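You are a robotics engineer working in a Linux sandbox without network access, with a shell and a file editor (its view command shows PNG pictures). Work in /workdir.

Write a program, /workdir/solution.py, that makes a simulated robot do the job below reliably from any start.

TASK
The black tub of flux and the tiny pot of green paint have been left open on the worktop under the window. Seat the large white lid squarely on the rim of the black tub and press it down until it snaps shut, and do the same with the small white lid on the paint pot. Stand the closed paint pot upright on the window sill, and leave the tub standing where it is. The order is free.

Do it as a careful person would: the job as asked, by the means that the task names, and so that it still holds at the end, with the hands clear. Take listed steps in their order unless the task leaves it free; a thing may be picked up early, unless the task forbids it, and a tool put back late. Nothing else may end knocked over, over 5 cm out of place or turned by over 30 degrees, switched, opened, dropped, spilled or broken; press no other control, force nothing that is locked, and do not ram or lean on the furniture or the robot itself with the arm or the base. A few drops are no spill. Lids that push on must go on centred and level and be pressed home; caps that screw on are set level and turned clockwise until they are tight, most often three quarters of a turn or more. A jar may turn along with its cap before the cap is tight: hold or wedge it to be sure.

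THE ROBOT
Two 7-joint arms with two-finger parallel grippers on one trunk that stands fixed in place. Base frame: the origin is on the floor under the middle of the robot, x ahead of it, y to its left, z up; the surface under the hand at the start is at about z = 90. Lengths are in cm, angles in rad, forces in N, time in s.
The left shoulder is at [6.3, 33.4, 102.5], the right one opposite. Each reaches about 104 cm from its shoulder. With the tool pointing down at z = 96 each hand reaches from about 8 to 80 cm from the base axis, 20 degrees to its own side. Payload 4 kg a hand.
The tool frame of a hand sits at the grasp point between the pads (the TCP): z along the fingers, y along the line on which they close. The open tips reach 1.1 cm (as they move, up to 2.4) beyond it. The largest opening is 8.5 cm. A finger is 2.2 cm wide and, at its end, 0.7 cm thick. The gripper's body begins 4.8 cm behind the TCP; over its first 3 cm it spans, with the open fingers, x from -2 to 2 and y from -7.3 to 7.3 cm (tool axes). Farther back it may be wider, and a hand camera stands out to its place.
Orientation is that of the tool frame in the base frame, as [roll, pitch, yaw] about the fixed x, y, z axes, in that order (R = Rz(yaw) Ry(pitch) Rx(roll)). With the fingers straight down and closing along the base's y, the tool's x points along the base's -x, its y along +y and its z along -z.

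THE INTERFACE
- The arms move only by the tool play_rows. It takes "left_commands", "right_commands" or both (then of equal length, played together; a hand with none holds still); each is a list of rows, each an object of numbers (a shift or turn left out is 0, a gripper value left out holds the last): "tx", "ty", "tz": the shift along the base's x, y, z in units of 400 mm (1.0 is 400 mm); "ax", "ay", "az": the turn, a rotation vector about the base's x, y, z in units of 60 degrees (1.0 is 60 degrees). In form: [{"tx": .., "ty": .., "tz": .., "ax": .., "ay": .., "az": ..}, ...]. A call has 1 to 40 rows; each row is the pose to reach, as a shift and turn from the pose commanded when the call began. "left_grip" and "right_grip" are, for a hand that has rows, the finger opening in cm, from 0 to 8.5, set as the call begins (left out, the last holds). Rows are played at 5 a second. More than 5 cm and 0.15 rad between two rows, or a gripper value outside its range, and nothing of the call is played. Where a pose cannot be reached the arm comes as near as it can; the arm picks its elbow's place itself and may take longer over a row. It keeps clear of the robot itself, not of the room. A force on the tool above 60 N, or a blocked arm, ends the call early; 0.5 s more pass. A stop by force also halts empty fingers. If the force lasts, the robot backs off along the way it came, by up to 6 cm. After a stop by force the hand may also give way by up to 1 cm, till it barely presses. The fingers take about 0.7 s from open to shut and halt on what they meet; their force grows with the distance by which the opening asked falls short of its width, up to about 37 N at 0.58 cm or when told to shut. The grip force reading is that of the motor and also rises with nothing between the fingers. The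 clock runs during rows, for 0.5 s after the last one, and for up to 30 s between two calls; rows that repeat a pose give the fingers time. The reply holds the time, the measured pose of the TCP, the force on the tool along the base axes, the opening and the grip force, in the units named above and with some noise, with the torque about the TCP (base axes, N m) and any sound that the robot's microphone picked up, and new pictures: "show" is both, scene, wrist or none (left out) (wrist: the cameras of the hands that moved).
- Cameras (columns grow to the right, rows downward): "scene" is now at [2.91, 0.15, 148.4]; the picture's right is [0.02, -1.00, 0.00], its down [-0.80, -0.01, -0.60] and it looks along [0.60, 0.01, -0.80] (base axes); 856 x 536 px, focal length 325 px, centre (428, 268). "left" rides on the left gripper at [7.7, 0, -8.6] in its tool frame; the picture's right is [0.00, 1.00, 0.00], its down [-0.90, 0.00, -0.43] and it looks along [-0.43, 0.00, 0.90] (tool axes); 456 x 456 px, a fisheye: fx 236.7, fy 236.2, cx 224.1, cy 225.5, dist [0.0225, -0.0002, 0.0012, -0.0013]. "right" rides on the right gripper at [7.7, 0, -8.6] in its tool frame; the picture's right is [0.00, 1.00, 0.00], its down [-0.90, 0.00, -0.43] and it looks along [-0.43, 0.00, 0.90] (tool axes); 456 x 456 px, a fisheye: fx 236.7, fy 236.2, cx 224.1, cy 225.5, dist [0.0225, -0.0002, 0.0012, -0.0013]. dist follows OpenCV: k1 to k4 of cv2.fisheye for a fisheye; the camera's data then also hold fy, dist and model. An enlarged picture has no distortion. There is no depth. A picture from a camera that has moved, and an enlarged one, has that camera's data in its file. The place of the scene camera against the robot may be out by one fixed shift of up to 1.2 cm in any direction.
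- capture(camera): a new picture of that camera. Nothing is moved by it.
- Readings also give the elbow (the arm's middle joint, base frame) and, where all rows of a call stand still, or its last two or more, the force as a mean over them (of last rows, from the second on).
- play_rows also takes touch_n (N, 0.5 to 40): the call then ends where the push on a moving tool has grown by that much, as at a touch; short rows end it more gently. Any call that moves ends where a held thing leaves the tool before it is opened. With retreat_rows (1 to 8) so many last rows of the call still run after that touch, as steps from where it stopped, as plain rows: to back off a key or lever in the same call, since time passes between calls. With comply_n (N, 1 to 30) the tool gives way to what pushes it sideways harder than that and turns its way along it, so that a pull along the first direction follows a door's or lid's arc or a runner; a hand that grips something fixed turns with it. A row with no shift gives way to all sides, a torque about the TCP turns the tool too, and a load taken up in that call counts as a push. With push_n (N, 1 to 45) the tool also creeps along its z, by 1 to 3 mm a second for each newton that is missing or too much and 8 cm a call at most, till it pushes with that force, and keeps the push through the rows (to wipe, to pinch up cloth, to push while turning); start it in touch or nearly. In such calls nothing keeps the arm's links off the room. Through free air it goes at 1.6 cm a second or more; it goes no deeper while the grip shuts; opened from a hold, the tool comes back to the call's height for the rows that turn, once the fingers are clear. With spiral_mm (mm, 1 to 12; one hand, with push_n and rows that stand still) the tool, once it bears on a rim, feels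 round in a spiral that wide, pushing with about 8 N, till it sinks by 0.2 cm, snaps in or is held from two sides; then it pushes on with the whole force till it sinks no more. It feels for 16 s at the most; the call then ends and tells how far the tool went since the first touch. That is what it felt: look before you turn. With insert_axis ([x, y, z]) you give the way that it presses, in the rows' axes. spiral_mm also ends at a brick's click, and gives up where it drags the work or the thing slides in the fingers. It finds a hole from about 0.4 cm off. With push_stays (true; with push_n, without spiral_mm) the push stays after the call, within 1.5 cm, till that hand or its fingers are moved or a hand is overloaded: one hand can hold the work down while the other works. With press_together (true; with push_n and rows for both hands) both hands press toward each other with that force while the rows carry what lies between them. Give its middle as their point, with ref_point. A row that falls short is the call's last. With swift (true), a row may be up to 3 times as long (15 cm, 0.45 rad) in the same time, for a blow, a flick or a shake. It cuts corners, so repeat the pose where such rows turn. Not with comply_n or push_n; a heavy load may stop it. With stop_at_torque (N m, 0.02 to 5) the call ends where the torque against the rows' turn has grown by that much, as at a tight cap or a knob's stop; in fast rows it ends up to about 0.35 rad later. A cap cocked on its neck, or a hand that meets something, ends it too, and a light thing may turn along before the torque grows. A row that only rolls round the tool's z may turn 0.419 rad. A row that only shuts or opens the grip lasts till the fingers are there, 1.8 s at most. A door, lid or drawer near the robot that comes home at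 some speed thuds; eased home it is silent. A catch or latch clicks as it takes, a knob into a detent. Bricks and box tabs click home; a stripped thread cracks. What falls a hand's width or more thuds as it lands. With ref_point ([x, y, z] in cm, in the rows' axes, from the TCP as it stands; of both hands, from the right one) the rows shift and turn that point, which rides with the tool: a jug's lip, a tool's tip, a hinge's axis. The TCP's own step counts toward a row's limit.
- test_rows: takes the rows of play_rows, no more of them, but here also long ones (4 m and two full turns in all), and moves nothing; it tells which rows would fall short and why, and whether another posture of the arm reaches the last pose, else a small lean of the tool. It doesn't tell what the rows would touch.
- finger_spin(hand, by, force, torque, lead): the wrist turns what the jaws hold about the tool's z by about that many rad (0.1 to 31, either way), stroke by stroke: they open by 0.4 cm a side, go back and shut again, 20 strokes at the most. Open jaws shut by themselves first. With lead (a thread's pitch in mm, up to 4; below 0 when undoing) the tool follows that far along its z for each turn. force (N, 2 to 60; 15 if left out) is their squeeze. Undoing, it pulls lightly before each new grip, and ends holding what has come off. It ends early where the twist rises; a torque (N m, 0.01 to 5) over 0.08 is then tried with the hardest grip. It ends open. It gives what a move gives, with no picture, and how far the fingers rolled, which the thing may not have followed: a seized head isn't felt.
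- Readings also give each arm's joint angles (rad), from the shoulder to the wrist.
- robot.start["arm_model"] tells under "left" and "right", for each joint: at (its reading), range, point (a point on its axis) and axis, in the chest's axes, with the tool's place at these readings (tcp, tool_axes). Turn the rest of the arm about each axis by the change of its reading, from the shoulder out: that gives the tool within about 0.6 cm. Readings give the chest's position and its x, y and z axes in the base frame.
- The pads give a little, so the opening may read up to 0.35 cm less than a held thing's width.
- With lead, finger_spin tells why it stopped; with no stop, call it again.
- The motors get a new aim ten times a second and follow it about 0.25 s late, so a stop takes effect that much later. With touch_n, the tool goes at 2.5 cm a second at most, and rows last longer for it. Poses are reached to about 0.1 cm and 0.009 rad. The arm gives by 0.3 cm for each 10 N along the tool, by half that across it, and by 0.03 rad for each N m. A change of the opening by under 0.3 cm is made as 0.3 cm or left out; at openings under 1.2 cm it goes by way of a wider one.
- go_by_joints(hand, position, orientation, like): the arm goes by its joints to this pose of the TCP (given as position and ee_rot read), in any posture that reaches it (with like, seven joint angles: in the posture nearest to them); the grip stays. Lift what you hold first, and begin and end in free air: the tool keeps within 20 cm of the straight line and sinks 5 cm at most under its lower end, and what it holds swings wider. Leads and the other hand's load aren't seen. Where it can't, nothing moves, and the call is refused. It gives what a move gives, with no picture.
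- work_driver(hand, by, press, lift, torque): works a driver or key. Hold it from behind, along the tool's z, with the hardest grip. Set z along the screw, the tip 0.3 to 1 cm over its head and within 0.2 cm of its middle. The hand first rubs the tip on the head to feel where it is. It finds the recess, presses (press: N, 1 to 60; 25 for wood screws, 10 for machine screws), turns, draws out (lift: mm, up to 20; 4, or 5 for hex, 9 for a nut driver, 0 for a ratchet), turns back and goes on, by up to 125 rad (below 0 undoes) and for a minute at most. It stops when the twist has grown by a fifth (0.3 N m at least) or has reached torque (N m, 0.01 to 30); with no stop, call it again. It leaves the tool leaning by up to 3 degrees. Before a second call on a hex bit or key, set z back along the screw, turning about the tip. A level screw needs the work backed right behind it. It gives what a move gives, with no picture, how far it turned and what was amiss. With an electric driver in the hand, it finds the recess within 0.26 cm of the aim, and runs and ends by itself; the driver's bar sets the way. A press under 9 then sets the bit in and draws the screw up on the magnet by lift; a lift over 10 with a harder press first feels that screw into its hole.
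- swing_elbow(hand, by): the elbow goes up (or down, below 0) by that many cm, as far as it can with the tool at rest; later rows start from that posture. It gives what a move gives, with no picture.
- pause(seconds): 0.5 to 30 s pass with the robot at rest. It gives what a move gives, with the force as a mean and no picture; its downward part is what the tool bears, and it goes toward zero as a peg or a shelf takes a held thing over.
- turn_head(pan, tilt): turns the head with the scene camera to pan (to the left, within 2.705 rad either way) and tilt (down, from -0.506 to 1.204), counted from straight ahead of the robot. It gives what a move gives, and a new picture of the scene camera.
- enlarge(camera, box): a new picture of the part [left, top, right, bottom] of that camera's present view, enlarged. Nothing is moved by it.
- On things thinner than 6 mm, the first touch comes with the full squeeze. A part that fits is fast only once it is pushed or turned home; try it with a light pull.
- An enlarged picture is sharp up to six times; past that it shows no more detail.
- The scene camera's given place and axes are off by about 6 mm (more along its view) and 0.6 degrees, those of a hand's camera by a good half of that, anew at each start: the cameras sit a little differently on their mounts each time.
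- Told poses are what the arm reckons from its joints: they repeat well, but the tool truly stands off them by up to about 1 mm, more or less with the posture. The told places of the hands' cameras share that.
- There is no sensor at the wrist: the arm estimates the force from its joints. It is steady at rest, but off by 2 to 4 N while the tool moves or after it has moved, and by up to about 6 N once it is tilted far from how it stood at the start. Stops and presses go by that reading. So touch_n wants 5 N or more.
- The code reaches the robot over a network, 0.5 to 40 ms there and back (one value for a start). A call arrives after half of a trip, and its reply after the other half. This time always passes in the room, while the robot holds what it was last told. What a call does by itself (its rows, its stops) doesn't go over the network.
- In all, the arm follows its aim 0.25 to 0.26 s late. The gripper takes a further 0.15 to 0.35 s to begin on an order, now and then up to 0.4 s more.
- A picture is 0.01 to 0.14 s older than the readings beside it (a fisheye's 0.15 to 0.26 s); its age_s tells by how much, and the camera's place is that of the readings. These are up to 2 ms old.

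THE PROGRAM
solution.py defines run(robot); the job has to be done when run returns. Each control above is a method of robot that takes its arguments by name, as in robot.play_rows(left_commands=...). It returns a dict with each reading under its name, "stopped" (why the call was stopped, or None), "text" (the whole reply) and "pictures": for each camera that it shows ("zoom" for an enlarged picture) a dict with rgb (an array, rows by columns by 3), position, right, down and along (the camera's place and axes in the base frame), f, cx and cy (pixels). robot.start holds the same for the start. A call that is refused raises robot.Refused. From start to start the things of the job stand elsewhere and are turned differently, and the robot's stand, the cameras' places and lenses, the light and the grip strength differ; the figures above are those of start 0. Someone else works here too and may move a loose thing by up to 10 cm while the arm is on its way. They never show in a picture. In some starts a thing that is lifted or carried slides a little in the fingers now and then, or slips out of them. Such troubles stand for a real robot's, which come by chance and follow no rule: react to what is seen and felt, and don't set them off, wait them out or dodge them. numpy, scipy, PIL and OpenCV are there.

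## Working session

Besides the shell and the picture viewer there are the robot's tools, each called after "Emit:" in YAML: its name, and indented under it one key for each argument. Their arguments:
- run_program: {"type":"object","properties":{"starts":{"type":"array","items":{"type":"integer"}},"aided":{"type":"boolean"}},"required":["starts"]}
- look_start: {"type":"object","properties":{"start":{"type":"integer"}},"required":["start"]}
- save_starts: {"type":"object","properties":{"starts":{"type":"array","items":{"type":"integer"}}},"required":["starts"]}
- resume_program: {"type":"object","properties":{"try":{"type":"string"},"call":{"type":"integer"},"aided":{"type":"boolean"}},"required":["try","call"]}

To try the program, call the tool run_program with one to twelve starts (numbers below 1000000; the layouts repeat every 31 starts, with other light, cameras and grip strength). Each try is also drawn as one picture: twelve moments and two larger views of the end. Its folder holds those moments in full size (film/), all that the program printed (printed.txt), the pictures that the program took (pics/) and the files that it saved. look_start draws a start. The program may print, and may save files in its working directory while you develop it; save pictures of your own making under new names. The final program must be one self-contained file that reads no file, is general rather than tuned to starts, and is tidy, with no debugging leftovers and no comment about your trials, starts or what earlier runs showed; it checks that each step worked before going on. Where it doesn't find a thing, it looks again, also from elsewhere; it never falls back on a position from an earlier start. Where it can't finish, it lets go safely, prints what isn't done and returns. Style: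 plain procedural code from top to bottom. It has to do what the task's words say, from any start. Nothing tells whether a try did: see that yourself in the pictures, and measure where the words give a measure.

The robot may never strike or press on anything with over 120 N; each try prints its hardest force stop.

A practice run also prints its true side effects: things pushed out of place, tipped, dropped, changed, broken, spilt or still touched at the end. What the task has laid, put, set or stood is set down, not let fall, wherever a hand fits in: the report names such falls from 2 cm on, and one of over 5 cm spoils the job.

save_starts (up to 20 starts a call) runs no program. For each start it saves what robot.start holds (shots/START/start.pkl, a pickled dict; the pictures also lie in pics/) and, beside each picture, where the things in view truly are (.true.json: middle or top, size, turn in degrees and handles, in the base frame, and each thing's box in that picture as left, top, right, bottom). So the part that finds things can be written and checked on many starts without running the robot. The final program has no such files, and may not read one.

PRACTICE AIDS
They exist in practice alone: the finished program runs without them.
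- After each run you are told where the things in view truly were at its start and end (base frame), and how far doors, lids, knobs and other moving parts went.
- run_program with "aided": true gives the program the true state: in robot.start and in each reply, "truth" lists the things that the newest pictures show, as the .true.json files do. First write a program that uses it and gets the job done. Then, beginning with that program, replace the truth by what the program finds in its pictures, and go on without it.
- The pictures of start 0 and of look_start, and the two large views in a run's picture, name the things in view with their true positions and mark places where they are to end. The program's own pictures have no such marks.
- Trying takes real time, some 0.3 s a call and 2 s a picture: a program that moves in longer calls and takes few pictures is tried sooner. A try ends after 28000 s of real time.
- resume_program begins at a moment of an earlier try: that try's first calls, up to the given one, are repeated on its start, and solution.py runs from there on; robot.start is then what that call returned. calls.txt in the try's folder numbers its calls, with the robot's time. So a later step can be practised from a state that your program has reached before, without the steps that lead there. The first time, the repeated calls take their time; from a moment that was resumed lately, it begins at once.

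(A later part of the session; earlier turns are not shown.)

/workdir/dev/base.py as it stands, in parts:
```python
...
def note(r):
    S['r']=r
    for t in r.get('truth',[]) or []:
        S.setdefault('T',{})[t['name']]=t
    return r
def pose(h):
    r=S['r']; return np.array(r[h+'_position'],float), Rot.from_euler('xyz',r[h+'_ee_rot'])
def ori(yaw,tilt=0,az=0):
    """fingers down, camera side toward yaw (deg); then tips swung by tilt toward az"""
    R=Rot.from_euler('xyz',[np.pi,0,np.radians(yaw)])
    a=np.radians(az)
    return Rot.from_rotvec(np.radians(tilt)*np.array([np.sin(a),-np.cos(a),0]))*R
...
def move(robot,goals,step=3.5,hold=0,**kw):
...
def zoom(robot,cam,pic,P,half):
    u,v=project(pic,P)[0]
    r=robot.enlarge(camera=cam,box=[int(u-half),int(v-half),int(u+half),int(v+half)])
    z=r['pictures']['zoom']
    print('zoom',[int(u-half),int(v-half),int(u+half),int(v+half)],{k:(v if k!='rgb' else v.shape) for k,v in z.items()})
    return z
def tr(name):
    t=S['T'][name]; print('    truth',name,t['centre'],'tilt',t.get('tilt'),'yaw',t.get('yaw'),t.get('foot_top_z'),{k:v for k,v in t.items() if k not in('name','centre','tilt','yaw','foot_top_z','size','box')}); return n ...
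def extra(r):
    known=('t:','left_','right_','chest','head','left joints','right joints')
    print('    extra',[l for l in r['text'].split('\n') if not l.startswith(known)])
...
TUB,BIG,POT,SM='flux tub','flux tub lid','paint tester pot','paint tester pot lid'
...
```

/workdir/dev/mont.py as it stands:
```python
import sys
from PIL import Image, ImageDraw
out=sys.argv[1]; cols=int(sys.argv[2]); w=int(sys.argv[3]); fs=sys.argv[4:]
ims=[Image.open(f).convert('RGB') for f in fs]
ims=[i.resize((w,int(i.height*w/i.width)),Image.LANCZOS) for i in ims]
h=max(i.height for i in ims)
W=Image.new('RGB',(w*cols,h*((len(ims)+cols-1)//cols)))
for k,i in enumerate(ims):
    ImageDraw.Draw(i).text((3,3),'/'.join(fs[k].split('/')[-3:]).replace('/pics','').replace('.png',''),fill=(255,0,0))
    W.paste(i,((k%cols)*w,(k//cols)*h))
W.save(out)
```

Emit:
run_program:
  starts: [26]

```text
start 26: the program ran to its end; ended at 16 s after 9 calls; force stops 0; side effects: none; picture: runs/007_start26/film.png
truly, at the start (base frame, cm): flux tub middle [80.7, -6.2, 95.6], turned -52.0 degrees; paint tester pot middle [75.3, -26.4, 92.6], turned -70.0 degrees; garden window sill top [93.0, 2.5, 99.6], turned -90.0 degrees; paint tester pot lid middle [56.0, -22.0, 90.6], turned -90.0 degrees; flux tub lid middle [56.0, 25.0, 90.6], turned -90.0 degrees
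truly, at the end (base frame, cm): flux tub middle [80.7, -6.2, 95.6], turned -52.0 degrees; paint tester pot middle [75.3, -26.4, 92.6], turned -70.0 degrees; garden window sill top [93.0, 2.5, 99.6], turned -90.0 degrees; paint tester pot lid middle [56.0, -22.0, 90.6], turned -90.0 degrees; flux tub lid middle [56.0, 25.0, 90.6], turned -90.0 degrees; mug middle [44.4, 66.7, 94.5], turned 110.0 degrees
t3.1 left goal [ 42  35 118] err [-0.01  0.03 -0.01] rot 0.002 F [0.1, -0.8, -1.5] w 8.53 stop None
t3.1 right goal [ 42 -25 118] err [ 0.05 -0.01 -0.01] rot 0.003 F [-0.8, 0.8, 0.4] w 8.53 stop None
roll left [-3.141, 0.002, 0.004] [42.0, 34.99, 118.01] [0.756, 0.152, 0.998, 1.326, -0.127, 1.733, 0.215] None
roll right [-3.14, 0.0, -0.004] [41.97, -25.01, 118.02] [1.045, 0.188, 1.068, 1.306, -0.169, 1.742, -0.017] None
t11.5 left goal [ 45  40 118] err [ 0.04  0.01 -0.05] rot 0.003 F [1.2, -1.0, -0.2] w 0.0 stop None
t11.5 right goal [ 45  -3 112] err [ 0.06 -0.03  0.06] rot 0.008 F [-1.2, -0.5, 2.0] w 0.0 stop None
zoom [400, 219, 500, 319] {'position': array([  4.27,  -0.  , 150.46]), 'right': array([-4.e-04, -1.e+00,  0.e+00]), 'down': array([-6.432e-01,  2.000e-04, -7.657e-01]), 'along': array([ 7.657e-01, -3.000e-04, -6.432e-01]), 'f': 2121.2, 'cx': 310.1, 'cy': 262.6, 'age_s': 0.052, 'rgb': (536, 856, 3)}
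t14.6 right goal [ 45  -3 112] err [-0.06  0.01 -0.17] rot 0.009 F [-0.6, -0.4, 1.4] w 0.0 stop None
zoom [400, 219, 500, 319] {'position': array([  4.27,  -0.  , 150.46]), 'right': array([-3.e-04, -1.e+00,  0.e+00]), 'down': array([-6.432e-01,  2.000e-04, -7.657e-01]), 'along': array([ 7.657e-01, -3.000e-04, -6.432e-01]), 'f': 2121.2, 'cx': 310.1, 'cy': 262.6, 'age_s': 0.036, 'rgb': (536, 856, 3)}
t16.1 right goal [ 45  -3 112] err [ 0.09 -0.04  0.17] rot 1.023 F [-0.1, 0.0, 2.4] w 6.0 stop None
zoom [400, 219, 500, 319] {'position': array([  4.27,  -0.  , 150.46]), 'right': array([-4.e-04, -1.e+00,  0.e+00]), 'down': array([-6.432e-01,  2.000e-04, -7.657e-01]), 'along': array([ 7.657e-01, -3.000e-04, -6.432e-01]), 'f': 2121.2, 'cx': 310.1, 'cy': 262.6, 'age_s': 0.048, 'rgb': (536, 856, 3)}
```

```bash
cd /workdir; python3 dev/mont.py /tmp/a.png 2 856 $(ls runs/007_start26/pics/*zoom.png | head -2)
```

```text
(no output)
```

View /tmp/a.png

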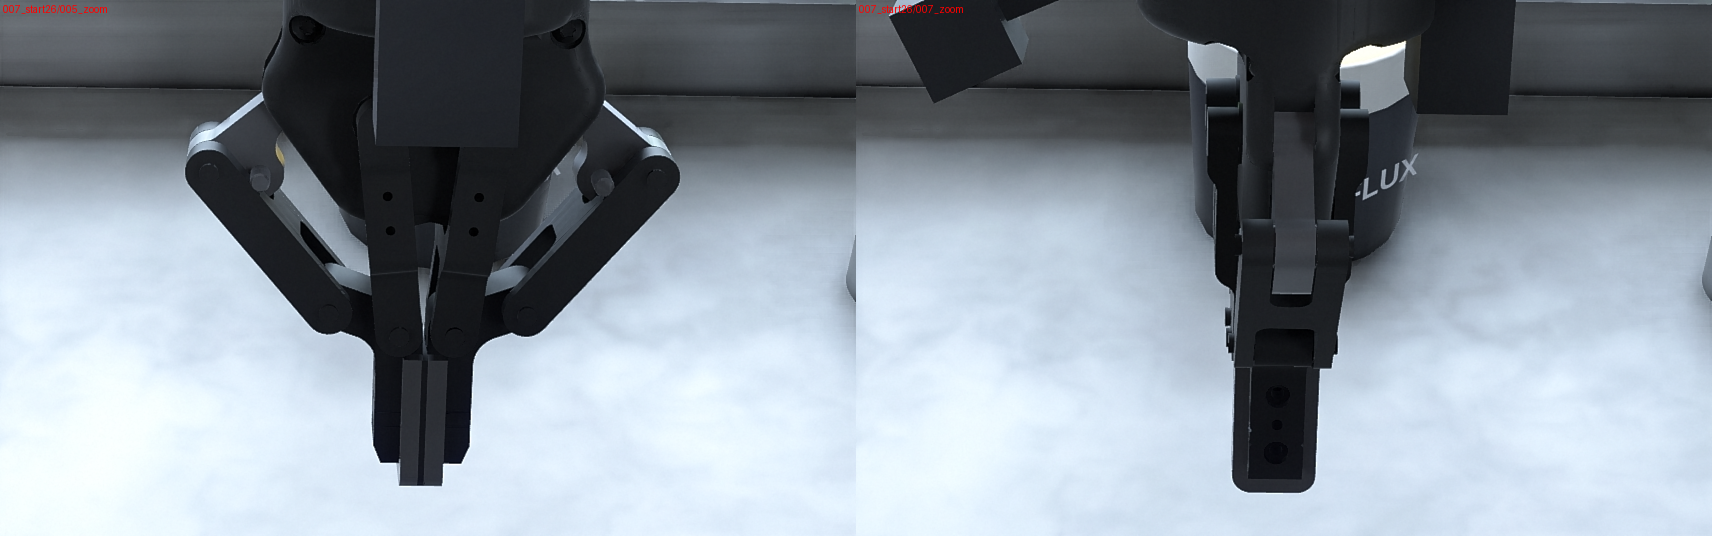

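```bash
cd /workdir; cat dev/base.py > solution.py; cat >> solution.py <<'EOF'
def run(robot):
    note(robot.start)
    pl,Rl=pose('left');pr,Rr=pose('right')
    tub=np.array([80.65,-6.2,95.6])
    move(robot,{'left':(pl+[-5,5,8],Rl),'right':(pr+[-5,-2,8],Rr)})
    move(robot,{'left':([45,40,118],ori(90))})
    R=ori(20,35,20); M=R.as_matrix()
    edge=M[:,2]*2.42-M[:,0]*1.1
    r=move(robot,{'right':(np.array([tub[0],tub[1],112])-edge,R)},show='both'); print(r['right_joint angles'],r['right_elbow'])
    zoom(robot,'right',r['pictures']['right'],[tub[0],tub[1],101.6],90)
    move(robot,{'right':(np.array([tub[0],tub[1],103])-edge,R)})
    r=move(robot,{'right':(np.array([tub[0],tub[1],100.5])-edge,R)},touch_n=6,step=0.3); print('edge at',pose('right')[0]+edge);tr(BIG)
    for f in (10,15,20,25,30,35,40,45):
        r=note(robot.play_rows(right_commands=[{}]*6,push_n=f,insert_axis=[0,0,-1])); p,R1=pose('right'); M1=R1.as_matrix()
        print(f,np.round(p+M1[:,2]*2.42-M1[:,0]*1.1,2),'rot %.3f'%(R1*R.inv()).magnitude(),r['right_contact_force'],r['t']); tr(BIG); extra(r)
    tr(TUB)
    r=note(robot.play_rows(right_commands=[{'tz':0.03*i} for i in range(1,8)],show='both'));print(pose('right')[0]+edge);tr(BIG);tr(TUB)
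EOF
```

```text
(no output)
```

Emit:
resume_program:
  try: "runs/006_start26"
  call: 18
  aided: true

```text
start 26: the program ran to its end; ended at 66 s after 15 calls; force stops 0; side effects: none; picture: runs/008_start26/film.png
truly, at the start (base frame, cm): flux tub middle [80.7, -6.2, 95.6], turned -52.0 degrees; paint tester pot middle [75.3, -26.4, 92.6], turned -70.0 degrees; garden window sill top [93.0, 2.5, 99.6], turned -90.0 degrees; paint tester pot lid middle [56.0, -22.0, 90.6], turned -90.0 degrees; flux tub lid middle [56.0, 25.0, 90.6], turned -90.0 degrees
truly, at the end (base frame, cm): flux tub middle [81.3, -6.0, 95.6], turned -52.0 degrees; paint tester pot middle [75.3, -26.4, 92.6], turned -70.0 degrees; garden window sill top [93.0, 2.5, 99.6], turned -90.0 degrees; flux tub lid middle [81.3, -6.0, 100.9], turned -90.0 degrees; stubby screwdriver middle [89.5, 23.0, 101.2], turned -85.0 degrees; masking tape middle [92.8, -36.0, 101.9], turned -90.0 degrees; mug middle [44.4, 66.7, 94.5], turned 110.0 degrees; paint tester pot lid middle [56.0, -22.0, 90.6], turned -90.0 degrees; crumpled rag middle [97.4, 34.1, 103.8]
e-04]), 'down': array([-0.9273, -0.3367, -0.164 ]), 'along': array([ 0.1541,  0.056 , -0.9864]), 'f': 507.5, 'cx': 228.1, 'cy': 101.4, 'age_s': 0.225, 'rgb': (456, 456, 3)}
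t46.8 right goal [ 80.19  -6.37 105.61] err [ 0.03  0.07 -0.02] rot 0.005 F [-1.6, -2.0, -0.4] w 0.0 stop None
t48.9 right goal [ 80.19  -6.37 103.11] err [0.05 0.05 1.12] rot 0.006 F [-1.5, -2.1, 2.4] w 0.0 stop stopped in row 8 (right hand): the force on the tool changed by as much as was asked; the commanded pose now lies on the row's line, as far along as the tool got
edge at [ 80.69761877  -6.15344039 101.61671797]
    truth flux tub lid [80.6, -6.2, 101.0] tilt 0 yaw -90.0 [100.4, 101.6] {}
10 [ 80.77  -6.1  101.58] rot 0.015 [-2.2, -2.5, 8.8] 50.6
    truth flux tub lid [80.7, -6.2, 101.0] tilt 0 yaw -90.0 [100.4, 101.6] {}
    extra []
15 [ 80.75  -6.08 101.55] rot 0.022 [-2.2, -3.2, 14.6] 52.3
    truth flux tub lid [80.7, -6.2, 101.0] tilt 0 yaw -90.0 [100.4, 101.6] {}
    extra []
20 [ 80.71  -6.11 101.43] rot 0.024 [-5.1, -4.0, 19.0] 54.0
    truth flux tub lid [80.7, -6.2, 100.9] tilt 0 yaw -90.0 [100.3, 101.5] {}
    extra ['heard: snap']
25 [ 80.72  -6.11 101.41] rot 0.033 [-7.4, -5.1, 25.0] 55.7
    truth flux tub lid [80.7, -6.2, 100.9] tilt 0 yaw -90.0 [100.3, 101.5] {}
    extra []
30 [ 80.72  -6.11 101.42] rot 0.037 [-8.2, -5.5, 29.2] 57.4
    truth flux tub lid [80.7, -6.2, 100.9] tilt 0 yaw -90.0 [100.3, 101.5] {}
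    extra []
35 [ 80.87  -6.07 101.51] rot 0.047 [-2.1, -2.0, 2.7] 59.6
    truth flux tub lid [80.8, -6.2, 100.9] tilt 0 yaw -90.0 [100.3, 101.5] {}
    extra ['stops so far: 1', 'stopped in row 6 (right hand): the arm was blocked; the commanded pose is now the measured one']
40 [ 81.11  -6.   101.5 ] rot 0.091 [-3.4, -2.4, 3.5] 61.8
    truth flux tub lid [81.0, -6.1, 100.9] tilt 0 yaw -90.0 [100.3, 101.5] {}
    extra ['stops so far: 2', 'stopped in row 6 (right hand): the arm was blocked; the commanded pose is now the measured one']
45 [ 81.39  -5.9  101.48] rot 0.139 [-4.1, -2.3, 2.9] 64.0
    truth flux tub lid [81.3, -6.0, 100.9] tilt 0 yaw -90.0 [100.3, 101.5] {}
    extra ['stops so far: 3', 'stopped in row 6 (right hand): the arm was blocked; the commanded pose is now the measured one']
    truth flux tub [81.3, -6.0, 95.6] tilt 0 yaw -52.0 [90.0, 101.2] {}
[ 81.08761877  -6.02344039 109.65671797]
    truth flux tub lid [81.3, -6.0, 100.9] tilt 0 yaw -90.0 [100.3, 101.5] {}
    truth flux tub [81.3, -6.0, 95.6] tilt 0 yaw -52.0 [90.0, 101.2] {}
```

```bash
cd /workdir; cat > /tmp/crops.py <<'EOF'
import json,pickle,numpy as np,cv2
from PIL import Image
rows=[]
for name in ['flux tub','paint tester pot','flux tub lid','paint tester pot lid']:
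    ims=[]
    for s in range(31):
        d=pickle.load(open(f'shots/{s}/start.pkl','rb'))
        for t in json.load(open(f'shots/{s}/pics/000_scene.true.json'))['things']:
            if t['name']==name:
                l,tp,r,b=t['box']; cx,cy=(l+r)//2,(tp+b)//2; h=int(max(r-l,b-tp)*0.7)
                im=cv2.copyMakeBorder(d['pictures']['scene']['rgb'],80,80,80,80,0)[cy+80-h:cy+80+h,cx+80-h:cx+80+h]
                ims.append(cv2.resize(im,(100,100),interpolation=cv2.INTER_CUBIC))
    ims+=[np.zeros((100,100,3),np.uint8)]*(32-len(ims))
    rows+=[np.hstack(ims[:16]),np.hstack(ims[16:32])]
Image.fromarray(np.vstack(rows)).save('/tmp/a.png')
EOF
python3 /tmp/crops.py
```

```text
(no output)
```

View /tmp/a.png

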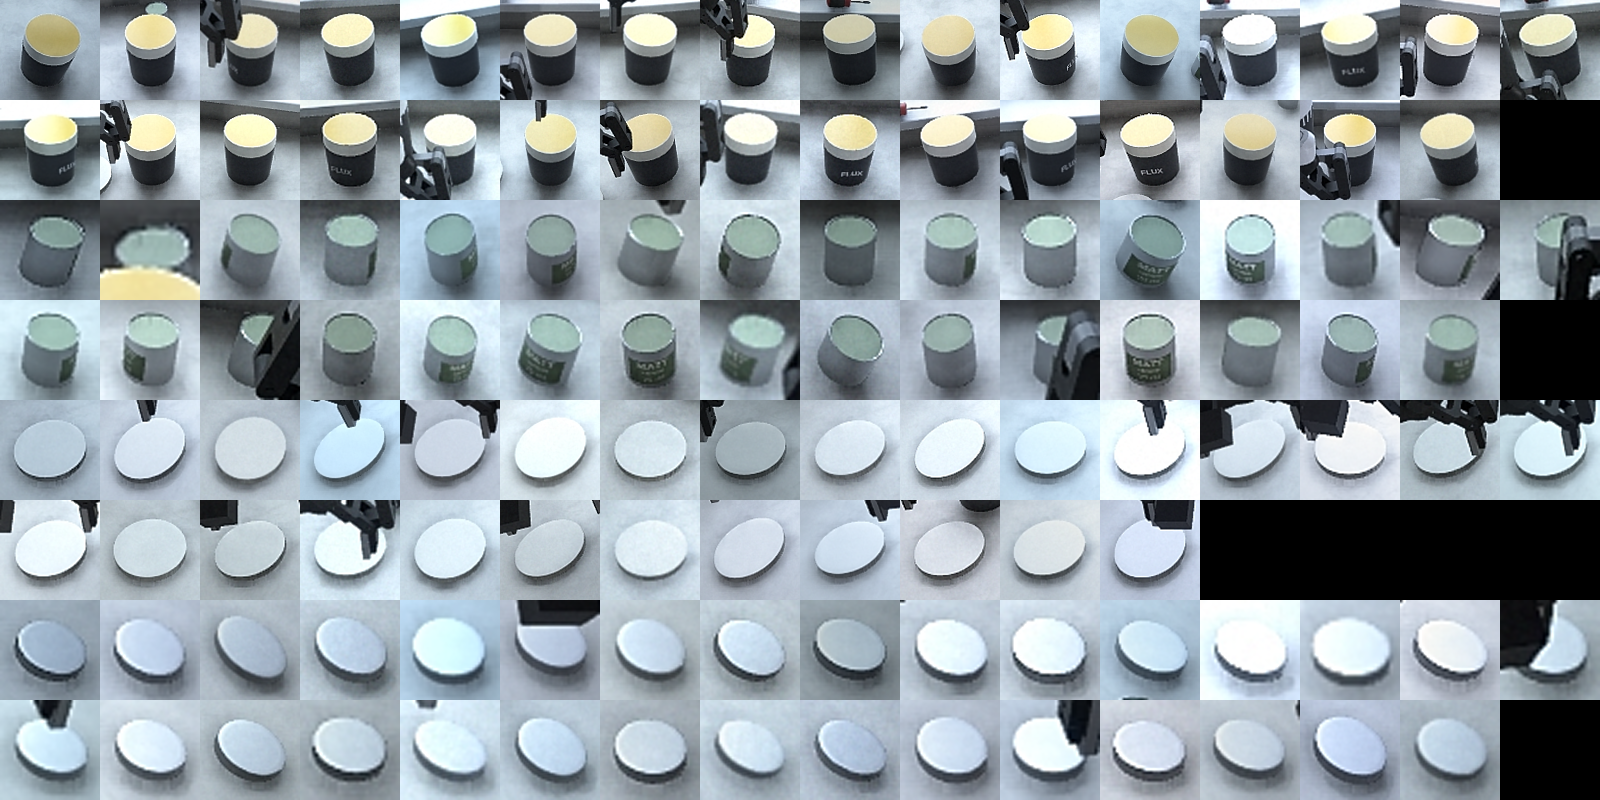

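```bash
cd /workdir; cat > dev/p1_head.py <<'EOF'
"""Close the flux tub and the paint pot, and stand the pot on the window sill.

The right hand's camera measures the round tops of the four things. The small lid is
carried in the right hand's jaws. The large lid is wider than the jaws open, so it is
carried between the flat sides of both shut hands.

Lengths are in cm and angles in degrees. A pose is [x, y, z, yaw, swing_x, swing_y]:
fingers down with the camera toward yaw, then the tips swung out toward (x, y).
"""
import cv2
import numpy as np
from scipy.optimize import least_squares
from scipy.spatial.transform import Rotation

WORKTOP_Z = 90.0
SILL_Z = 99.6
SILL_DEPTH = 12.0
RADIUS = {"tub": 5.15, "pot": 2.55, "large lid": 5.6, "small lid": 2.8}
HEIGHT = {"tub": 11.2, "pot": 5.2, "large lid": 1.2, "small lid": 1.2}
LID_OF = {"tub": "large lid", "pot": "small lid"}
SEATED_RISE = 0.4  # a seated lid's top above the rim

SHOULDER = {"left": np.array([6.3, 33.4, 102.5]), "right": np.array([6.3, -33.4, 102.5])}
WRIST_TO_TCP = 31.0
WRIST_REACH = (29.0, 70.0)
CAMERA_IN_TOOL = np.array([7.7, 0.0, -8.6])
CAMERA_VIEW = np.array([-0.43, 0.0, 0.903])
FINGER_HALF_WIDTH = 1.1
OPEN = 8.5
FORWARD_YAW = {"left": 360.0, "right": 0.0}  # each wrist's own way round to "camera ahead"
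SIDE = {"left": 1, "right": -1}
UP = np.array([0.0, 0.0, 1.0])

state = {}


class Trouble(Exception):
    """A step that did not work out."""


EOF
cat > dev/p2_motion.py <<'EOF'
# ---------------------------------------------------------------- poses and moves

def heading(angle):
    return np.array([np.cos(np.radians(angle)), np.sin(np.radians(angle)), 0.0])


def apart(a, b):
    return float(np.hypot(a[0] - b[0], a[1] - b[1]))


def rotation(pose):
    swing = Rotation.from_rotvec([pose[5], -pose[4], 0.0], degrees=True)
    return swing * Rotation.from_euler("xz", [180.0, pose[3]], degrees=True)


def leaning(hand, azimuth, tilt, roll=0.0):
    """The angles of a hand whose tips lean toward azimuth, camera on top when roll is 0."""
    return np.r_[FORWARD_YAW[hand] + azimuth + roll, tilt * heading(azimuth)[:2]]


def pose_with(tool_point, place, angles):
    """The pose that brings a point of the tool frame to a place."""
    pose = np.r_[0.0, 0.0, 0.0, angles]
    pose[:3] = place - rotation(pose).apply(tool_point)
    return pose


def shifted(pose, shift):
    return np.r_[pose[:3] + shift, pose[3:]]


def tip_reach(opening):
    """How far the finger tips stand beyond the TCP at this opening."""
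    return np.sqrt(5.75 ** 2 - (opening / 2 - 0.55) ** 2) - 3.3


def remember(reply):
    """Keep a reply's readings: both hands' poses, and the snaps heard so far."""
    state["reply"] = reply
    state["snaps"] += sum("snap" in line for line in reply["text"].splitlines() if line.startswith("heard"))
    for hand in SIDE:
        turn = Rotation.from_euler("xyz", reply[hand + "_ee_rot"])
        along = turn.apply(UP)
        lean = np.hypot(along[0], along[1])
        swing = along[:2] / max(lean, 1e-9) * np.degrees(np.arctan2(lean, -along[2]))
        upright = Rotation.from_rotvec([-swing[1], swing[0], 0.0], degrees=True) * turn
        camera_side = upright.apply([1.0, 0.0, 0.0])
        yaw = np.degrees(np.arctan2(camera_side[1], camera_side[0]))
        yaw += 360.0 * round((state["yaw"][hand] - yaw) / 360.0)
        state["yaw"][hand] = yaw
        state[hand] = np.r_[reply[hand + "_position"], yaw, swing]
    return reply


def opening_of(hand):
    return state["reply"][hand + "_gripper_width"]


def force_on(hand):
    return np.array(state["reply"][hand + "_contact_force"])


def row(shift, turn=(0.0, 0.0, 0.0)):
    values = [v / 40.0 for v in shift] + [v / 60.0 for v in turn]
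    return dict(zip(("tx", "ty", "tz", "ax", "ay", "az"), map(float, values)))


def play(rows, **options):
    commands = {hand + "_commands": its_rows for hand, its_rows in rows.items()}
    return remember(state["robot"].play_rows(**commands, **options))


def move(goals, step=4.0, rest=0, **options):
    """Take the hands straight to their poses. True if nothing stopped them."""
    starts = {hand: state[hand].copy() for hand in goals}
    count = 1
    for hand, goal in goals.items():
        way = goal - starts[hand]
        turn = abs(way[3]) + np.linalg.norm(way[4:])
        count = max(count, int(np.ceil(max(np.linalg.norm(way[:3]) / step, turn / 7.5))))
    for shares in np.array_split(np.arange(1, count + 1) / count, int(np.ceil(count / 22))):
        rows = {}
        for hand, goal in goals.items():
            poses = [starts[hand] + share * (goal - starts[hand]) for share in shares]
            back = rotation(state[hand]).inv()
            rows[hand] = [row(pose[:3] - state[hand][:3], (rotation(pose) * back).as_rotvec(degrees=True))
                          for pose in poses + poses[-1:] * rest]
        if play(rows, **options)["stopped"]:
            return False
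    return True


def slide(shifts, step=2.0, rest=0, **options):
    """Shift the hands from where they are told to be, whatever load they bear."""
    count = max(1, int(np.ceil(max(np.linalg.norm(shift) for shift in shifts.values()) / step)))
    count = min(count, 40 - rest)
    shares = [(i + 1) / count for i in range(count)] + [1.0] * rest
    rows = {hand: [row(share * np.asarray(shift)) for share in shares] for hand, shift in shifts.items()}
    return not play(rows, **options)["stopped"]


def set_grip(hand, opening):
    play({hand: [row(np.zeros(3))]}, **{hand + "_grip": float(opening)})
    return opening_of(hand)


def is_at(hand, pose, within=0.6):
    turned = np.degrees((rotation(pose) * rotation(state[hand]).inv()).magnitude())
    return np.linalg.norm(state[hand][:3] - pose[:3]) < within and turned < 3.0


# ---------------------------------------------------------------- reach and room

def hand_balls(opening):
    """Balls [x, y, z, radius] in the tool frame that cover the hand, its camera and the wrist."""
    tip = tip_reach(opening)
    balls = [[0, 0, -8, 3.9], [0, 0, -12, 4.4], [0, 0, -18, 5], [0, 0, -25, 5], [0, 0, -31, 6],
             [7.7, 0, -10, 2.7], [6, 0, -16, 3.5], [-4.8, 0, -9.5, 2.4]]
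    for side in (-1, 1):
        balls += [[0, side * 5.3, -7, 2.0], [0, side * (opening / 2 + 2.2), tip - 4.8, 1.7],
                  [0, side * (opening / 2 + 0.5), tip - 2.7, 1.2], [0, side * (opening / 2 + 0.3), tip - 1.1, 1.1]]
    return np.array(balls, float)


def room(pose, opening, ignore=(), load=None):
    """The least gap between the hand (with the ball round its load) and the things about it."""
    balls = hand_balls(opening)
    if load is not None:
        balls = np.vstack([balls, load])
    x, y, z = (pose[:3] + rotation(pose).apply(balls[:, :3])).T
    gaps = [np.where(balls[:, 2] < -5, z - WORKTOP_Z, np.inf)]
    if "sill" not in ignore:
        gaps.append(np.hypot(np.maximum(state["sill"] - x, 0), np.maximum(z - SILL_Z, 0)))
    gaps.append(state["sill"] + SILL_DEPTH - x)
    for name, top in state["tops"].items():
        if name not in ignore:
            beside = np.maximum(np.hypot(x - top[0], y - top[1]) - RADIUS[name], 0)
            gaps.append(np.hypot(beside, np.maximum(z - top[2], 0)))
    return float((np.min(gaps, axis=0) - balls[:, 3]).min())


def shoulder_to_wrist(hand, pose):
    return pose[:3] - rotation(pose).apply(UP) * WRIST_TO_TCP - SHOULDER[hand]


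def strain(hand, pose):
    """By how much the wrist lies outside the range in which the arm moves it well."""
    arm = shoulder_to_wrist(hand, pose)
    length = np.linalg.norm(arm)
    return max(length - WRIST_REACH[1], WRIST_REACH[0] - length, 14.0 - arm[0], 0.0)


def bearing(hand, place):
    """The direction from the shoulder to a place."""
    return float(np.degrees(np.arctan2(place[1] - SHOULDER[hand][1], place[0] - SHOULDER[hand][0])))


def awkwardness(hand, poses, opening, ignore=()):
    """Zero for poses that are in reach with room to spare; 100 or more for ones that won't do."""
    tightest = min(room(pose, opening, ignore) for pose in poses)
    return 100 * max(strain(hand, pose) for pose in poses) + 12 * max(2.5 - tightest, 0) + 100 * (tightest < 0.3)


def best_lean(hand, place, tilts, cost_of):
    """The azimuth and tilt for work at a place: little tilt, and along the arm if there is room."""
    natural = bearing(hand, place)
    choices = [(cost_of(leaning(hand, natural + off, tilt)) + 0.15 * abs(off) + tilt - tilts[0], natural + off, tilt)
               for off in range(-90, 91, 15) for tilt in tilts]
    return min(choices)


def raised(hand, pose, lift):
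    """The pose lifted, and drawn toward the shoulder if that takes it out of reach."""
    pose = shifted(pose, lift * UP)
    arm = shoulder_to_wrist(hand, pose)
    spare = np.sqrt(max((WRIST_REACH[1] + 1.5) ** 2 - arm[2] ** 2, 0)) / max(np.hypot(arm[0], arm[1]), 1e-6)
    return shifted(pose, min(spare - 1, 0) * np.r_[arm[:2], 0])


def travel(hand, goal, load=None, ignore=(), step=4.0, rest=0, **options):
    """Go to a pose by the lowest way that keeps clear of things. False if the load was lost."""
    start, opening = state[hand].copy(), opening_of(hand)
    wanted = min(2.0, room(start, opening, ignore, load) - 0.2, room(goal, opening, ignore, load) - 0.2)
    floor = min(start[2], goal[2])
    for lift in range(0, 31, 3):
        way = [raised(hand, end, floor + lift - end[2]) for end in (start, goal) if floor + lift > end[2] + 1]
        corners = [start] + way + [goal]
        poses = [pose for a, b in zip(corners, corners[1:]) for pose in np.linspace(a, b, 25)]
        if all(room(pose, opening, ignore, load) >= wanted for pose in poses):
            break
    else:
        raise Trouble(f"there is no clear way for the {hand} hand")
    for corner in way:
        if not move({hand: corner}, step):
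            break
    else:
        move({hand: goal}, step, rest, **options)
    if not state["reply"]["stopped"] and not is_at(hand, goal):
        move({hand: goal}, step, rest, **options)
    if not is_at(hand, goal, 1.0):
        raise Trouble(f"the {hand} hand did not get to where it was sent")


def park(hand):
    """Put a hand high at its own side, out of the head camera's view."""
    yaw = state[hand][3]
    if hand == "right":
        yaw = np.clip(yaw, -60, 180)
    else:
        yaw = np.clip(yaw, 180, 450)
    goal = np.r_[36.0, SIDE[hand] * 44.0, 118.0, yaw, 0.0, 0.0]
    if not is_at(hand, goal):
        travel(hand, goal)


EOF
cat > dev/p4_task.py <<'EOF'
# ---------------------------------------------------------------- the small lid

def lowest_corner(opening):
    """The middle of the finger tips' lower edge, for a hand that leans camera on top."""
    return np.array([-FINGER_HALF_WIDTH, 0.0, tip_reach(opening)])


def small_lid_hold(top, angles):
    """The pose in which the pads hold the small lid by its skirt."""
    ahead = heading(angles[0])
    corner = top - 0.7 * ahead - (HEIGHT["small lid"] - 0.15) * UP
    return pose_with(lowest_corner(2 * RADIUS["small lid"]), corner, angles)


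def put_on_small_lid():
    pot = look_at("pot")
    lid = look_at("small lid")
    seat = pot + SEATED_RISE * UP

    def cost_at(top, ignore):
        def cost_of(angles):
            hold = small_lid_hold(top, angles)
            return awkwardness("right", [hold, shifted(hold, 3 * UP)], 7.6, ignore)
        return cost_of

    both = ("small lid", "pot")
    on_pot = apart(lid, pot) < RADIUS["pot"] + 1
    plans = [(best_lean("right", lid, [tilt], cost_at(lid, both if on_pot else both[:1])),
              best_lean("right", seat, [tilt], cost_at(seat, both))) for tilt in (15, 20, 25, 30, 35, 40)]
    take, put = min(plans, key=lambda plan: plan[0][0] + plan[1][0] + plan[0][2])
    if max(take[0], put[0]) >= 100:
        raise Trouble("there is no room to handle the small lid")

    hold = small_lid_hold(lid, leaning("right", *take[1:]))
    travel("right", shifted(hold, 3 * UP), ignore=both[:1], rest=2, right_grip=7.6)
    if apart(measure("small lid", lid), lid) > 0.4:
        raise Trouble("the small lid has been moved")
    if not move({"right": hold}, step=0.6, touch_n=8):
        slide({"right": 4 * UP})
        raise Trouble("the fingers met something beside the small lid")
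    if abs(set_grip("right", 2 * RADIUS["small lid"] - 0.7) - 2 * RADIUS["small lid"]) > 0.45:
        let_go("right", 7.6)
        raise Trouble("the fingers did not close on the small lid")
    del state["tops"]["small lid"]
    in_hand = rotation(state["right"]).inv().apply(lid - state["right"][:3])
    load = np.r_[in_hand, RADIUS["small lid"]]
    slide({"right": 2.5 * UP}, step=1.0)

    angles = leaning("right", *put[1:])
    beside = seat - 6.5 * heading(put[1]) + 3.0 * UP
    travel("right", pose_with(in_hand, beside, angles), load, step=3.0, rest=2)
    pot = measure("pot", pot)
    state["tops"]["pot"] = pot
    seat = pot + SEATED_RISE * UP
    move({"right": pose_with(in_hand, seat + 1.8 * UP, angles)}, step=2.0, rest=2)
    for _ in range(3):
        lid = measure("small lid", state["right"][:3] + rotation(state["right"]).apply(in_hand), held=True)
        miss = (seat - lid) * [1, 1, 0]
        if np.linalg.norm(miss) < 0.07:
            break
        slide({"right": miss}, rest=2)
    slide({"right": (seat[2] - lid[2] - 0.4) * UP}, step=0.25, touch_n=6)
    state["tops"]["small lid"] = seat
    let_go("right", 7.6)


def let_go(hand, opening):
    """Open the fingers and draw the hand up and back."""
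    set_grip(hand, opening)
    slide({hand: 2.5 * UP - 2.5 * rotation(state[hand]).apply(UP)})


# ---------------------------------------------------------------- the large lid

SPLAY = 6.0
SQUEEZE = 8.0


def pinch_pose(hand, top, azimuth, tilt, gap):
    """The pose in which the flat side of a shut hand stands this far off the large lid's skirt."""
    own = azimuth - SIDE[hand] * SPLAY
    lean = np.radians(tilt)
    corner = np.array([-FINGER_HALF_WIDTH, SIDE[hand] * -0.7, tip_reach(0.0)])
    place = (top + (RADIUS["large lid"] + gap) * heading(own + SIDE[hand] * 90)
             - max(0.7 * np.cos(lean) - 0.4, 0) * heading(own) - (HEIGHT["large lid"] - 0.18) * UP)
    return pose_with(corner, place, leaning(hand, own, tilt, SIDE[hand] * 90))


def plan_pinch(lid, seat):
    """The cost, azimuth and tilt of the best two-handed hold for both ends of the carry."""
    ignore = ("large lid", "tub") if apart(lid, seat) < RADIUS["tub"] else ("large lid",)
    choices = []
    for azimuth in range(-50, 51, 10):
        for tilt in (20, 25, 30, 35, 40, 45, 50):
            cost = 0.4 * abs(azimuth) + tilt - 20
            for hand in SIDE:
                cost += awkwardness(hand, [pinch_pose(hand, lid, azimuth, tilt, 1.2)], 0.0, ignore)
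                cost += awkwardness(hand, [pinch_pose(hand, seat + 2.5 * UP, azimuth, tilt, 0.0)], 0.0, ("large lid", "tub"))
            choices.append((cost, azimuth, tilt))
    return min(choices)


def between_hands():
    return (state["left"][:3] + state["right"][:3]) / 2


def carry(shift, step=2.5, rest=0, **options):
    """Shift both hands while they press toward each other."""
    middle = (between_hands() - state["right"][:3]).tolist()
    return slide({hand: shift for hand in SIDE}, step, rest,
                 push_n=SQUEEZE, press_together=True, ref_point=middle, **options)


def put_on_large_lid():
    tub = look_at("tub")
    lid = look_at("large lid")
    seat = tub + SEATED_RISE * UP
    cost, azimuth, tilt = plan_pinch(lid, seat)
    if cost >= 100:
        raise Trouble("there is no room for both hands at the large lid")

    def poses(top, gap, lift=0.0):
        return {hand: shifted(pinch_pose(hand, top, azimuth, tilt, gap), lift * UP) for hand in SIDE}

    for hand in ("right", "left"):
        if opening_of(hand) > 0.1:
            set_grip(hand, 0.0)
        travel(hand, poses(lid, 2.0, 4.0)[hand])
    peek("hover")
    move(poses(lid, 1.2), step=0.8, touch_n=8)
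    move(poses(lid, 0.1), step=0.4)
    carry(np.zeros(3), rest=7)
    peek("pinched")
    touch = poses(lid, 0.0)
    in_hands = lid - (touch["left"][:3] + touch["right"][:3]) / 2
    across = heading(azimuth + 90)
    in_hands += (lid - between_hands() - in_hands) * (1 - UP) - across * (across @ (lid - between_hands() - in_hands))
    del state["tops"]["large lid"]
    carry(2.0 * UP, step=0.7, rest=1)
    peek("lifted")

    def bring(top, step=2.5, rest=0):
        return carry(top - in_hands - between_hands(), step, rest)

    over = seat + 2.5 * UP
    bring(np.r_[lid[:2], over[2]])
    bring(over, rest=2)
    peek("over")
    bring(seat + 1.3 * UP, 0.6, 2)
    bring(seat + 1.3 * UP, 0.6, 2)
    peek("above")
    bring(seat - 0.1 * UP, 0.25, 2)
    peek("down")
    slide({hand: SIDE[hand] * 2.0 * across for hand in SIDE}, step=0.5)
    state["tops"]["large lid"] = seat
    slide({hand: 3.0 * UP - 3.0 * heading(azimuth) + SIDE[hand] * across for hand in SIDE})
    park("left")


# ---------------------------------------------------------------- pressing a lid home

def press_home(jar):
    lid = LID_OF[jar]
    top = state["tops"][lid]
    edge = lowest_corner(0.0)

    def plan_for(hand):
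        def cost_of(angles):
            poses = [pose_with(edge, top + lift * UP, angles) for lift in (0, 2)]
            return awkwardness(hand, poses, 0.0, (jar, lid))
        return best_lean(hand, top, range(5, 46, 5), cost_of) + (hand,)

    cost, azimuth, tilt, hand = min(plan_for(hand) for hand in (SIDE if jar == "tub" else ["right"]))
    if hand == "left":
        park("right")
    set_grip(hand, 0.0)
    angles = leaning(hand, azimuth, tilt)
    travel(hand, pose_with(edge, top + 1.5 * UP, angles))
    slide({hand: -2.5 * UP}, step=0.3, touch_n=6)
    height = (state[hand][:3] + rotation(state[hand]).apply(edge))[2]
    print("touched", lid, "at", round(height, 2), hand, azimuth, tilt)
    snaps = state["snaps"]
    for force in (10, 13, 16, 19, 22, 25, 28, 32, 36, 40, 45):
        stopped = play({hand: [row(np.zeros(3))] * 6}, push_n=force, insert_axis=[0, 0, -1])["stopped"]
        if stopped or state["snaps"] > snaps:
            break
    print("pressed", lid, force, force_on(hand), stopped, state["snaps"] > snaps)
    slide({hand: (2.0 + force / 10) * UP}, step=0.6)
    if hand == "left":
        park("left")
    return state["snaps"] > snaps


# ---------------------------------------------------------------- the pot onto the sill

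def pot_hold(top, angles):
    """The pose in which the pads hold the closed pot round its lid."""
    return np.r_[top - 1.2 * UP, angles]


def stand_pot_on_sill():
    top = look_at("small lid")
    both = ("small lid", "pot")
    tall = top[2] - WORKTOP_Z

    def cost_at(place, ignore):
        def cost_of(angles):
            hold = pot_hold(place, angles)
            return awkwardness("right", [hold, shifted(hold, 3 * UP)], OPEN, ignore)
        return cost_of

    spot = np.r_[free_spot_on_sill(), SILL_Z + tall]
    plans = [(best_lean("right", top, [tilt], cost_at(top, both)),
              best_lean("right", spot, [tilt], cost_at(spot, both))) for tilt in range(25, 61, 5)]
    take, put = min(plans, key=lambda plan: plan[0][0] + plan[1][0] + plan[0][2])
    if max(take[0], put[0]) >= 100:
        raise Trouble("there is no room to handle the pot")
    hold = pot_hold(top, leaning("right", *take[1:]))
    travel("right", shifted(hold, 4 * UP), ignore=both, rest=2, right_grip=OPEN)
    move({"right": hold}, step=0.8, touch_n=8)
    set_grip("right", 2 * RADIUS["small lid"] - 0.7)
    for name in both:
        del state["tops"][name]
    back = rotation(state["right"]).inv()
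    in_hand = back.apply(top - state["right"][:3])
    load = np.r_[back.apply(top - tall / 2 * UP - state["right"][:3]), 3.5]
    slide({"right": 2.0 * UP}, step=1.0, rest=2)
    measure("small lid", top + 2 * UP, held=True)
    travel("right", pose_with(in_hand, spot + 2.0 * UP, leaning("right", *put[1:])), load, step=3.0, rest=2)
    top = measure("small lid", spot + 2 * UP, held=True)
    slide({"right": (spot[2] - top[2] - 0.6) * UP}, step=0.25, touch_n=6)
    let_go("right", OPEN)
    state["tops"].update({"small lid": spot, "pot": spot - 0.3 * UP})
    look_at("small lid")


def run(robot):
    state.clear()
    state.update(robot=robot, snaps=0, yaw={"left": 180.0, "right": 180.0}, tops={}, sill=np.inf)
    remember(robot.start)
    try:
        survey()
        calibrate()
        put_on_small_lid()
        look_at("small lid")
        press_home("pot")
        stand_pot_on_sill()
        put_on_large_lid()
        look_at("large lid")
        press_home("tub")
        park("right")
    except Trouble as trouble:
        print("Not done:", trouble)
EOF
cat > dev/p3_aided.py <<'EOF'
# aided stand-ins that also collect pictures
import pickle
TRUE={'tub':'flux tub','pot':'paint tester pot','large lid':'flux tub lid','small lid':'paint tester pot lid'}
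LOG=[]; TT={}
def upd(r):
    for t in r.get('truth') or []: TT[t['name']]=t
def true_top(name):
    upd(state['reply']); t=TT[TRUE[name]]
    return np.array(t['centre'])+HEIGHT[name]/2*UP
def log(kind,name,pic,**kw):
    LOG.append(dict(kind=kind,name=name,pic=pic,truth=dict(TT),left=state['left'].copy(),right=state['right'].copy(),**kw))
    pickle.dump(LOG,open('log.pkl','wb'))
def project(pic, points):
    d = np.asarray(points, float) - pic["position"]
    x, y, z = d @ pic["right"], d @ pic["down"], d @ pic["along"]
    if pic.get("model") == "fisheye":
        r = np.hypot(x, y) + 1e-9
        a = np.arctan2(r, z)
        scale = a * (1 + sum(k * a ** (2 * i + 2) for i, k in enumerate(pic["dist"]))) / r
    else:
        scale = 1 / np.maximum(z, 1e-3)
    return pic["cx"] + pic["f"] * x * scale, pic["cy"] + pic.get("fy", pic["f"]) * y * scale
def camera_now(hand):
    R=rotation(state[hand]); pic=dict(state['robot'].start['pictures'][hand])
    pic.update(position=state[hand][:3]+R.apply(CAMERA_IN_TOOL),right=R.apply([0,1,0]),down=R.apply([-0.903,0,-0.43]),along=R.apply(CAMERA_VIEW))
    return pic
def measure(name,near,held=False,kind='zoom'):
    cam=camera_now('right')
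    ring=near+(RADIUS[name]+1.3)*np.array([heading(a) for a in range(0,360,15)])
    u,v=project(cam,ring)
    half=max(np.ptp(u),np.ptp(v))/2; cu,cv=(u.min()+u.max())/2,(v.min()+v.max())/2
    box=[int(np.clip(c,0,456)) for c in (cu-half,cv-half,cu+half,cv+half)]
    r=state['robot'].enlarge(camera='right',box=box); upd(r)
    t=np.array(TT[TRUE[name]]['centre'])+HEIGHT[name]/2*UP
    log('held' if held else kind,name,r['pictures']['zoom'],near=near)
    print('measure',name,'held' if held else '',t,'tilt',TT[TRUE[name]]['tilt'],'near',np.round(near,2))
    return t
def view_pose(top,angles,distance):
    return pose_with(CAMERA_IN_TOOL+distance*CAMERA_VIEW,top,angles)
def look_at(name):
    top=true_top(name)
    distance=17.0 if RADIUS[name]<4 else 19.0
    cost,az,tilt=best_lean('right',top,range(25,56,5),lambda a:awkwardness('right',[view_pose(top,a,distance)],OPEN))
    if opening_of('right')<8: set_grip('right',OPEN)
    travel('right',view_pose(top,leaning('right',az,tilt),distance),rest=2,show='wrist'); upd(state['reply'])
    log('wide',name,state['reply']['pictures']['right'])
    top2=true_top(name)
    if apart(top,top2)>1:
        print('MOVED',name,top,top2); return look_at(name)
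    state['tops'][name]=measure(name,top2)
    return state['tops'][name]
def survey():
    upd(state['reply'])
    move({h:np.r_[36.0,SIDE[h]*44.0,120.0,180,0,0] for h in SIDE})
    r=remember(state['robot'].turn_head(pan=0.0,tilt=0.78)); upd(r)
    log('scene',None,r['pictures']['scene'])
    state['sill']=TT['garden window sill']['top'][0]-6
    for n in TRUE: state['tops'][n]=true_top(n)
def calibrate():
    for yaw,tilt,d in ((180,10,24),(100,10,17),(10,10,24)):
        top=true_top('small lid')
        pose=view_pose(top,leaning('right',yaw,tilt),d)
        travel('right',pose,rest=2)
        measure('small lid',top,kind='calib')
def free_spot_on_sill():
    s=TT['garden window sill']['top']; tub=state['tops']['tub']
    ys=[y for y in np.arange(s[1]-22,s[1]+8,2) if np.hypot(y-tub[1],s[0]-1.5-tub[0])>18]
    return np.array([s[0]-1.5,ys[0] if ys else s[1]+8])
def peek(kind):
    upd(state['reply']); t=TT['flux tub lid']
    print(kind,'t',state['reply']['t'],'lid',t['centre'],t['tilt'],t['yaw'],'tub',TT['flux tub']['centre'],'mid',np.round(between_hands(),2),'sep %.2f'%np.linalg.norm(state['left'][:3]-state['right'][:3]),force_on('left'),force_on('right'),state['reply']['stopped'])
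    if kind in('lifted','over'):
        for h in SIDE:
            r=state['robot'].enlarge(camera=h,box=[100,200,356,456]); upd(r); log(kind,h,r['pictures']['zoom'])
        r=state['robot'].capture(camera='scene'); upd(r); log(kind,'scene',r['pictures']['scene'])
_play=play
def play(rows,**o):
    r=_play(rows,**o); upd(r)
    known=('t:','left_','right_','chest','head','left joints','right joints')
    ex=[l for l in r['text'].split('\n') if not l.startswith(known)]
    if ex: print('  t',r['t'],[e[:150] for e in ex])
    return r
_bl=plan_pinch
def plan_pinch(*a):
    p=_bl(*a); print('pinch plan',p); return p
EOF
cat dev/p1_head.py dev/p2_motion.py dev/p4_task.py dev/p3_aided.py > solution.py; python3 -c "
import solution as s, numpy as np
s.state.update(sill=80,tops={})
for h in s.SIDE:
    p=s.pinch_pose(h,np.array([56,25,91.2]),0,45,0); R=s.rotation(p); print(np.round(p,2),np.round(R.as_matrix(),2).tolist(), [np.round(p[:3]+R.apply([-1.1,y,2.42]),2) for y in(-.7,.7)])
"
```

```text
[ 55.39  31.8   92.39 444.    44.75  -4.7 ] [[0.1, 0.7, 0.7], [0.99, -0.07, -0.07], [-0.0, 0.71, -0.71]] [array([56.49, 30.58, 90.18]), array([57.47, 30.48, 91.17])]
[ 55.39  18.2   92.39 -84.    44.75   4.7 ] [[0.1, -0.7, 0.7], [-0.99, -0.07, 0.07], [-0.0, -0.71, -0.71]] [array([57.47, 19.52, 91.17]), array([56.49, 19.42, 90.18])]
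```

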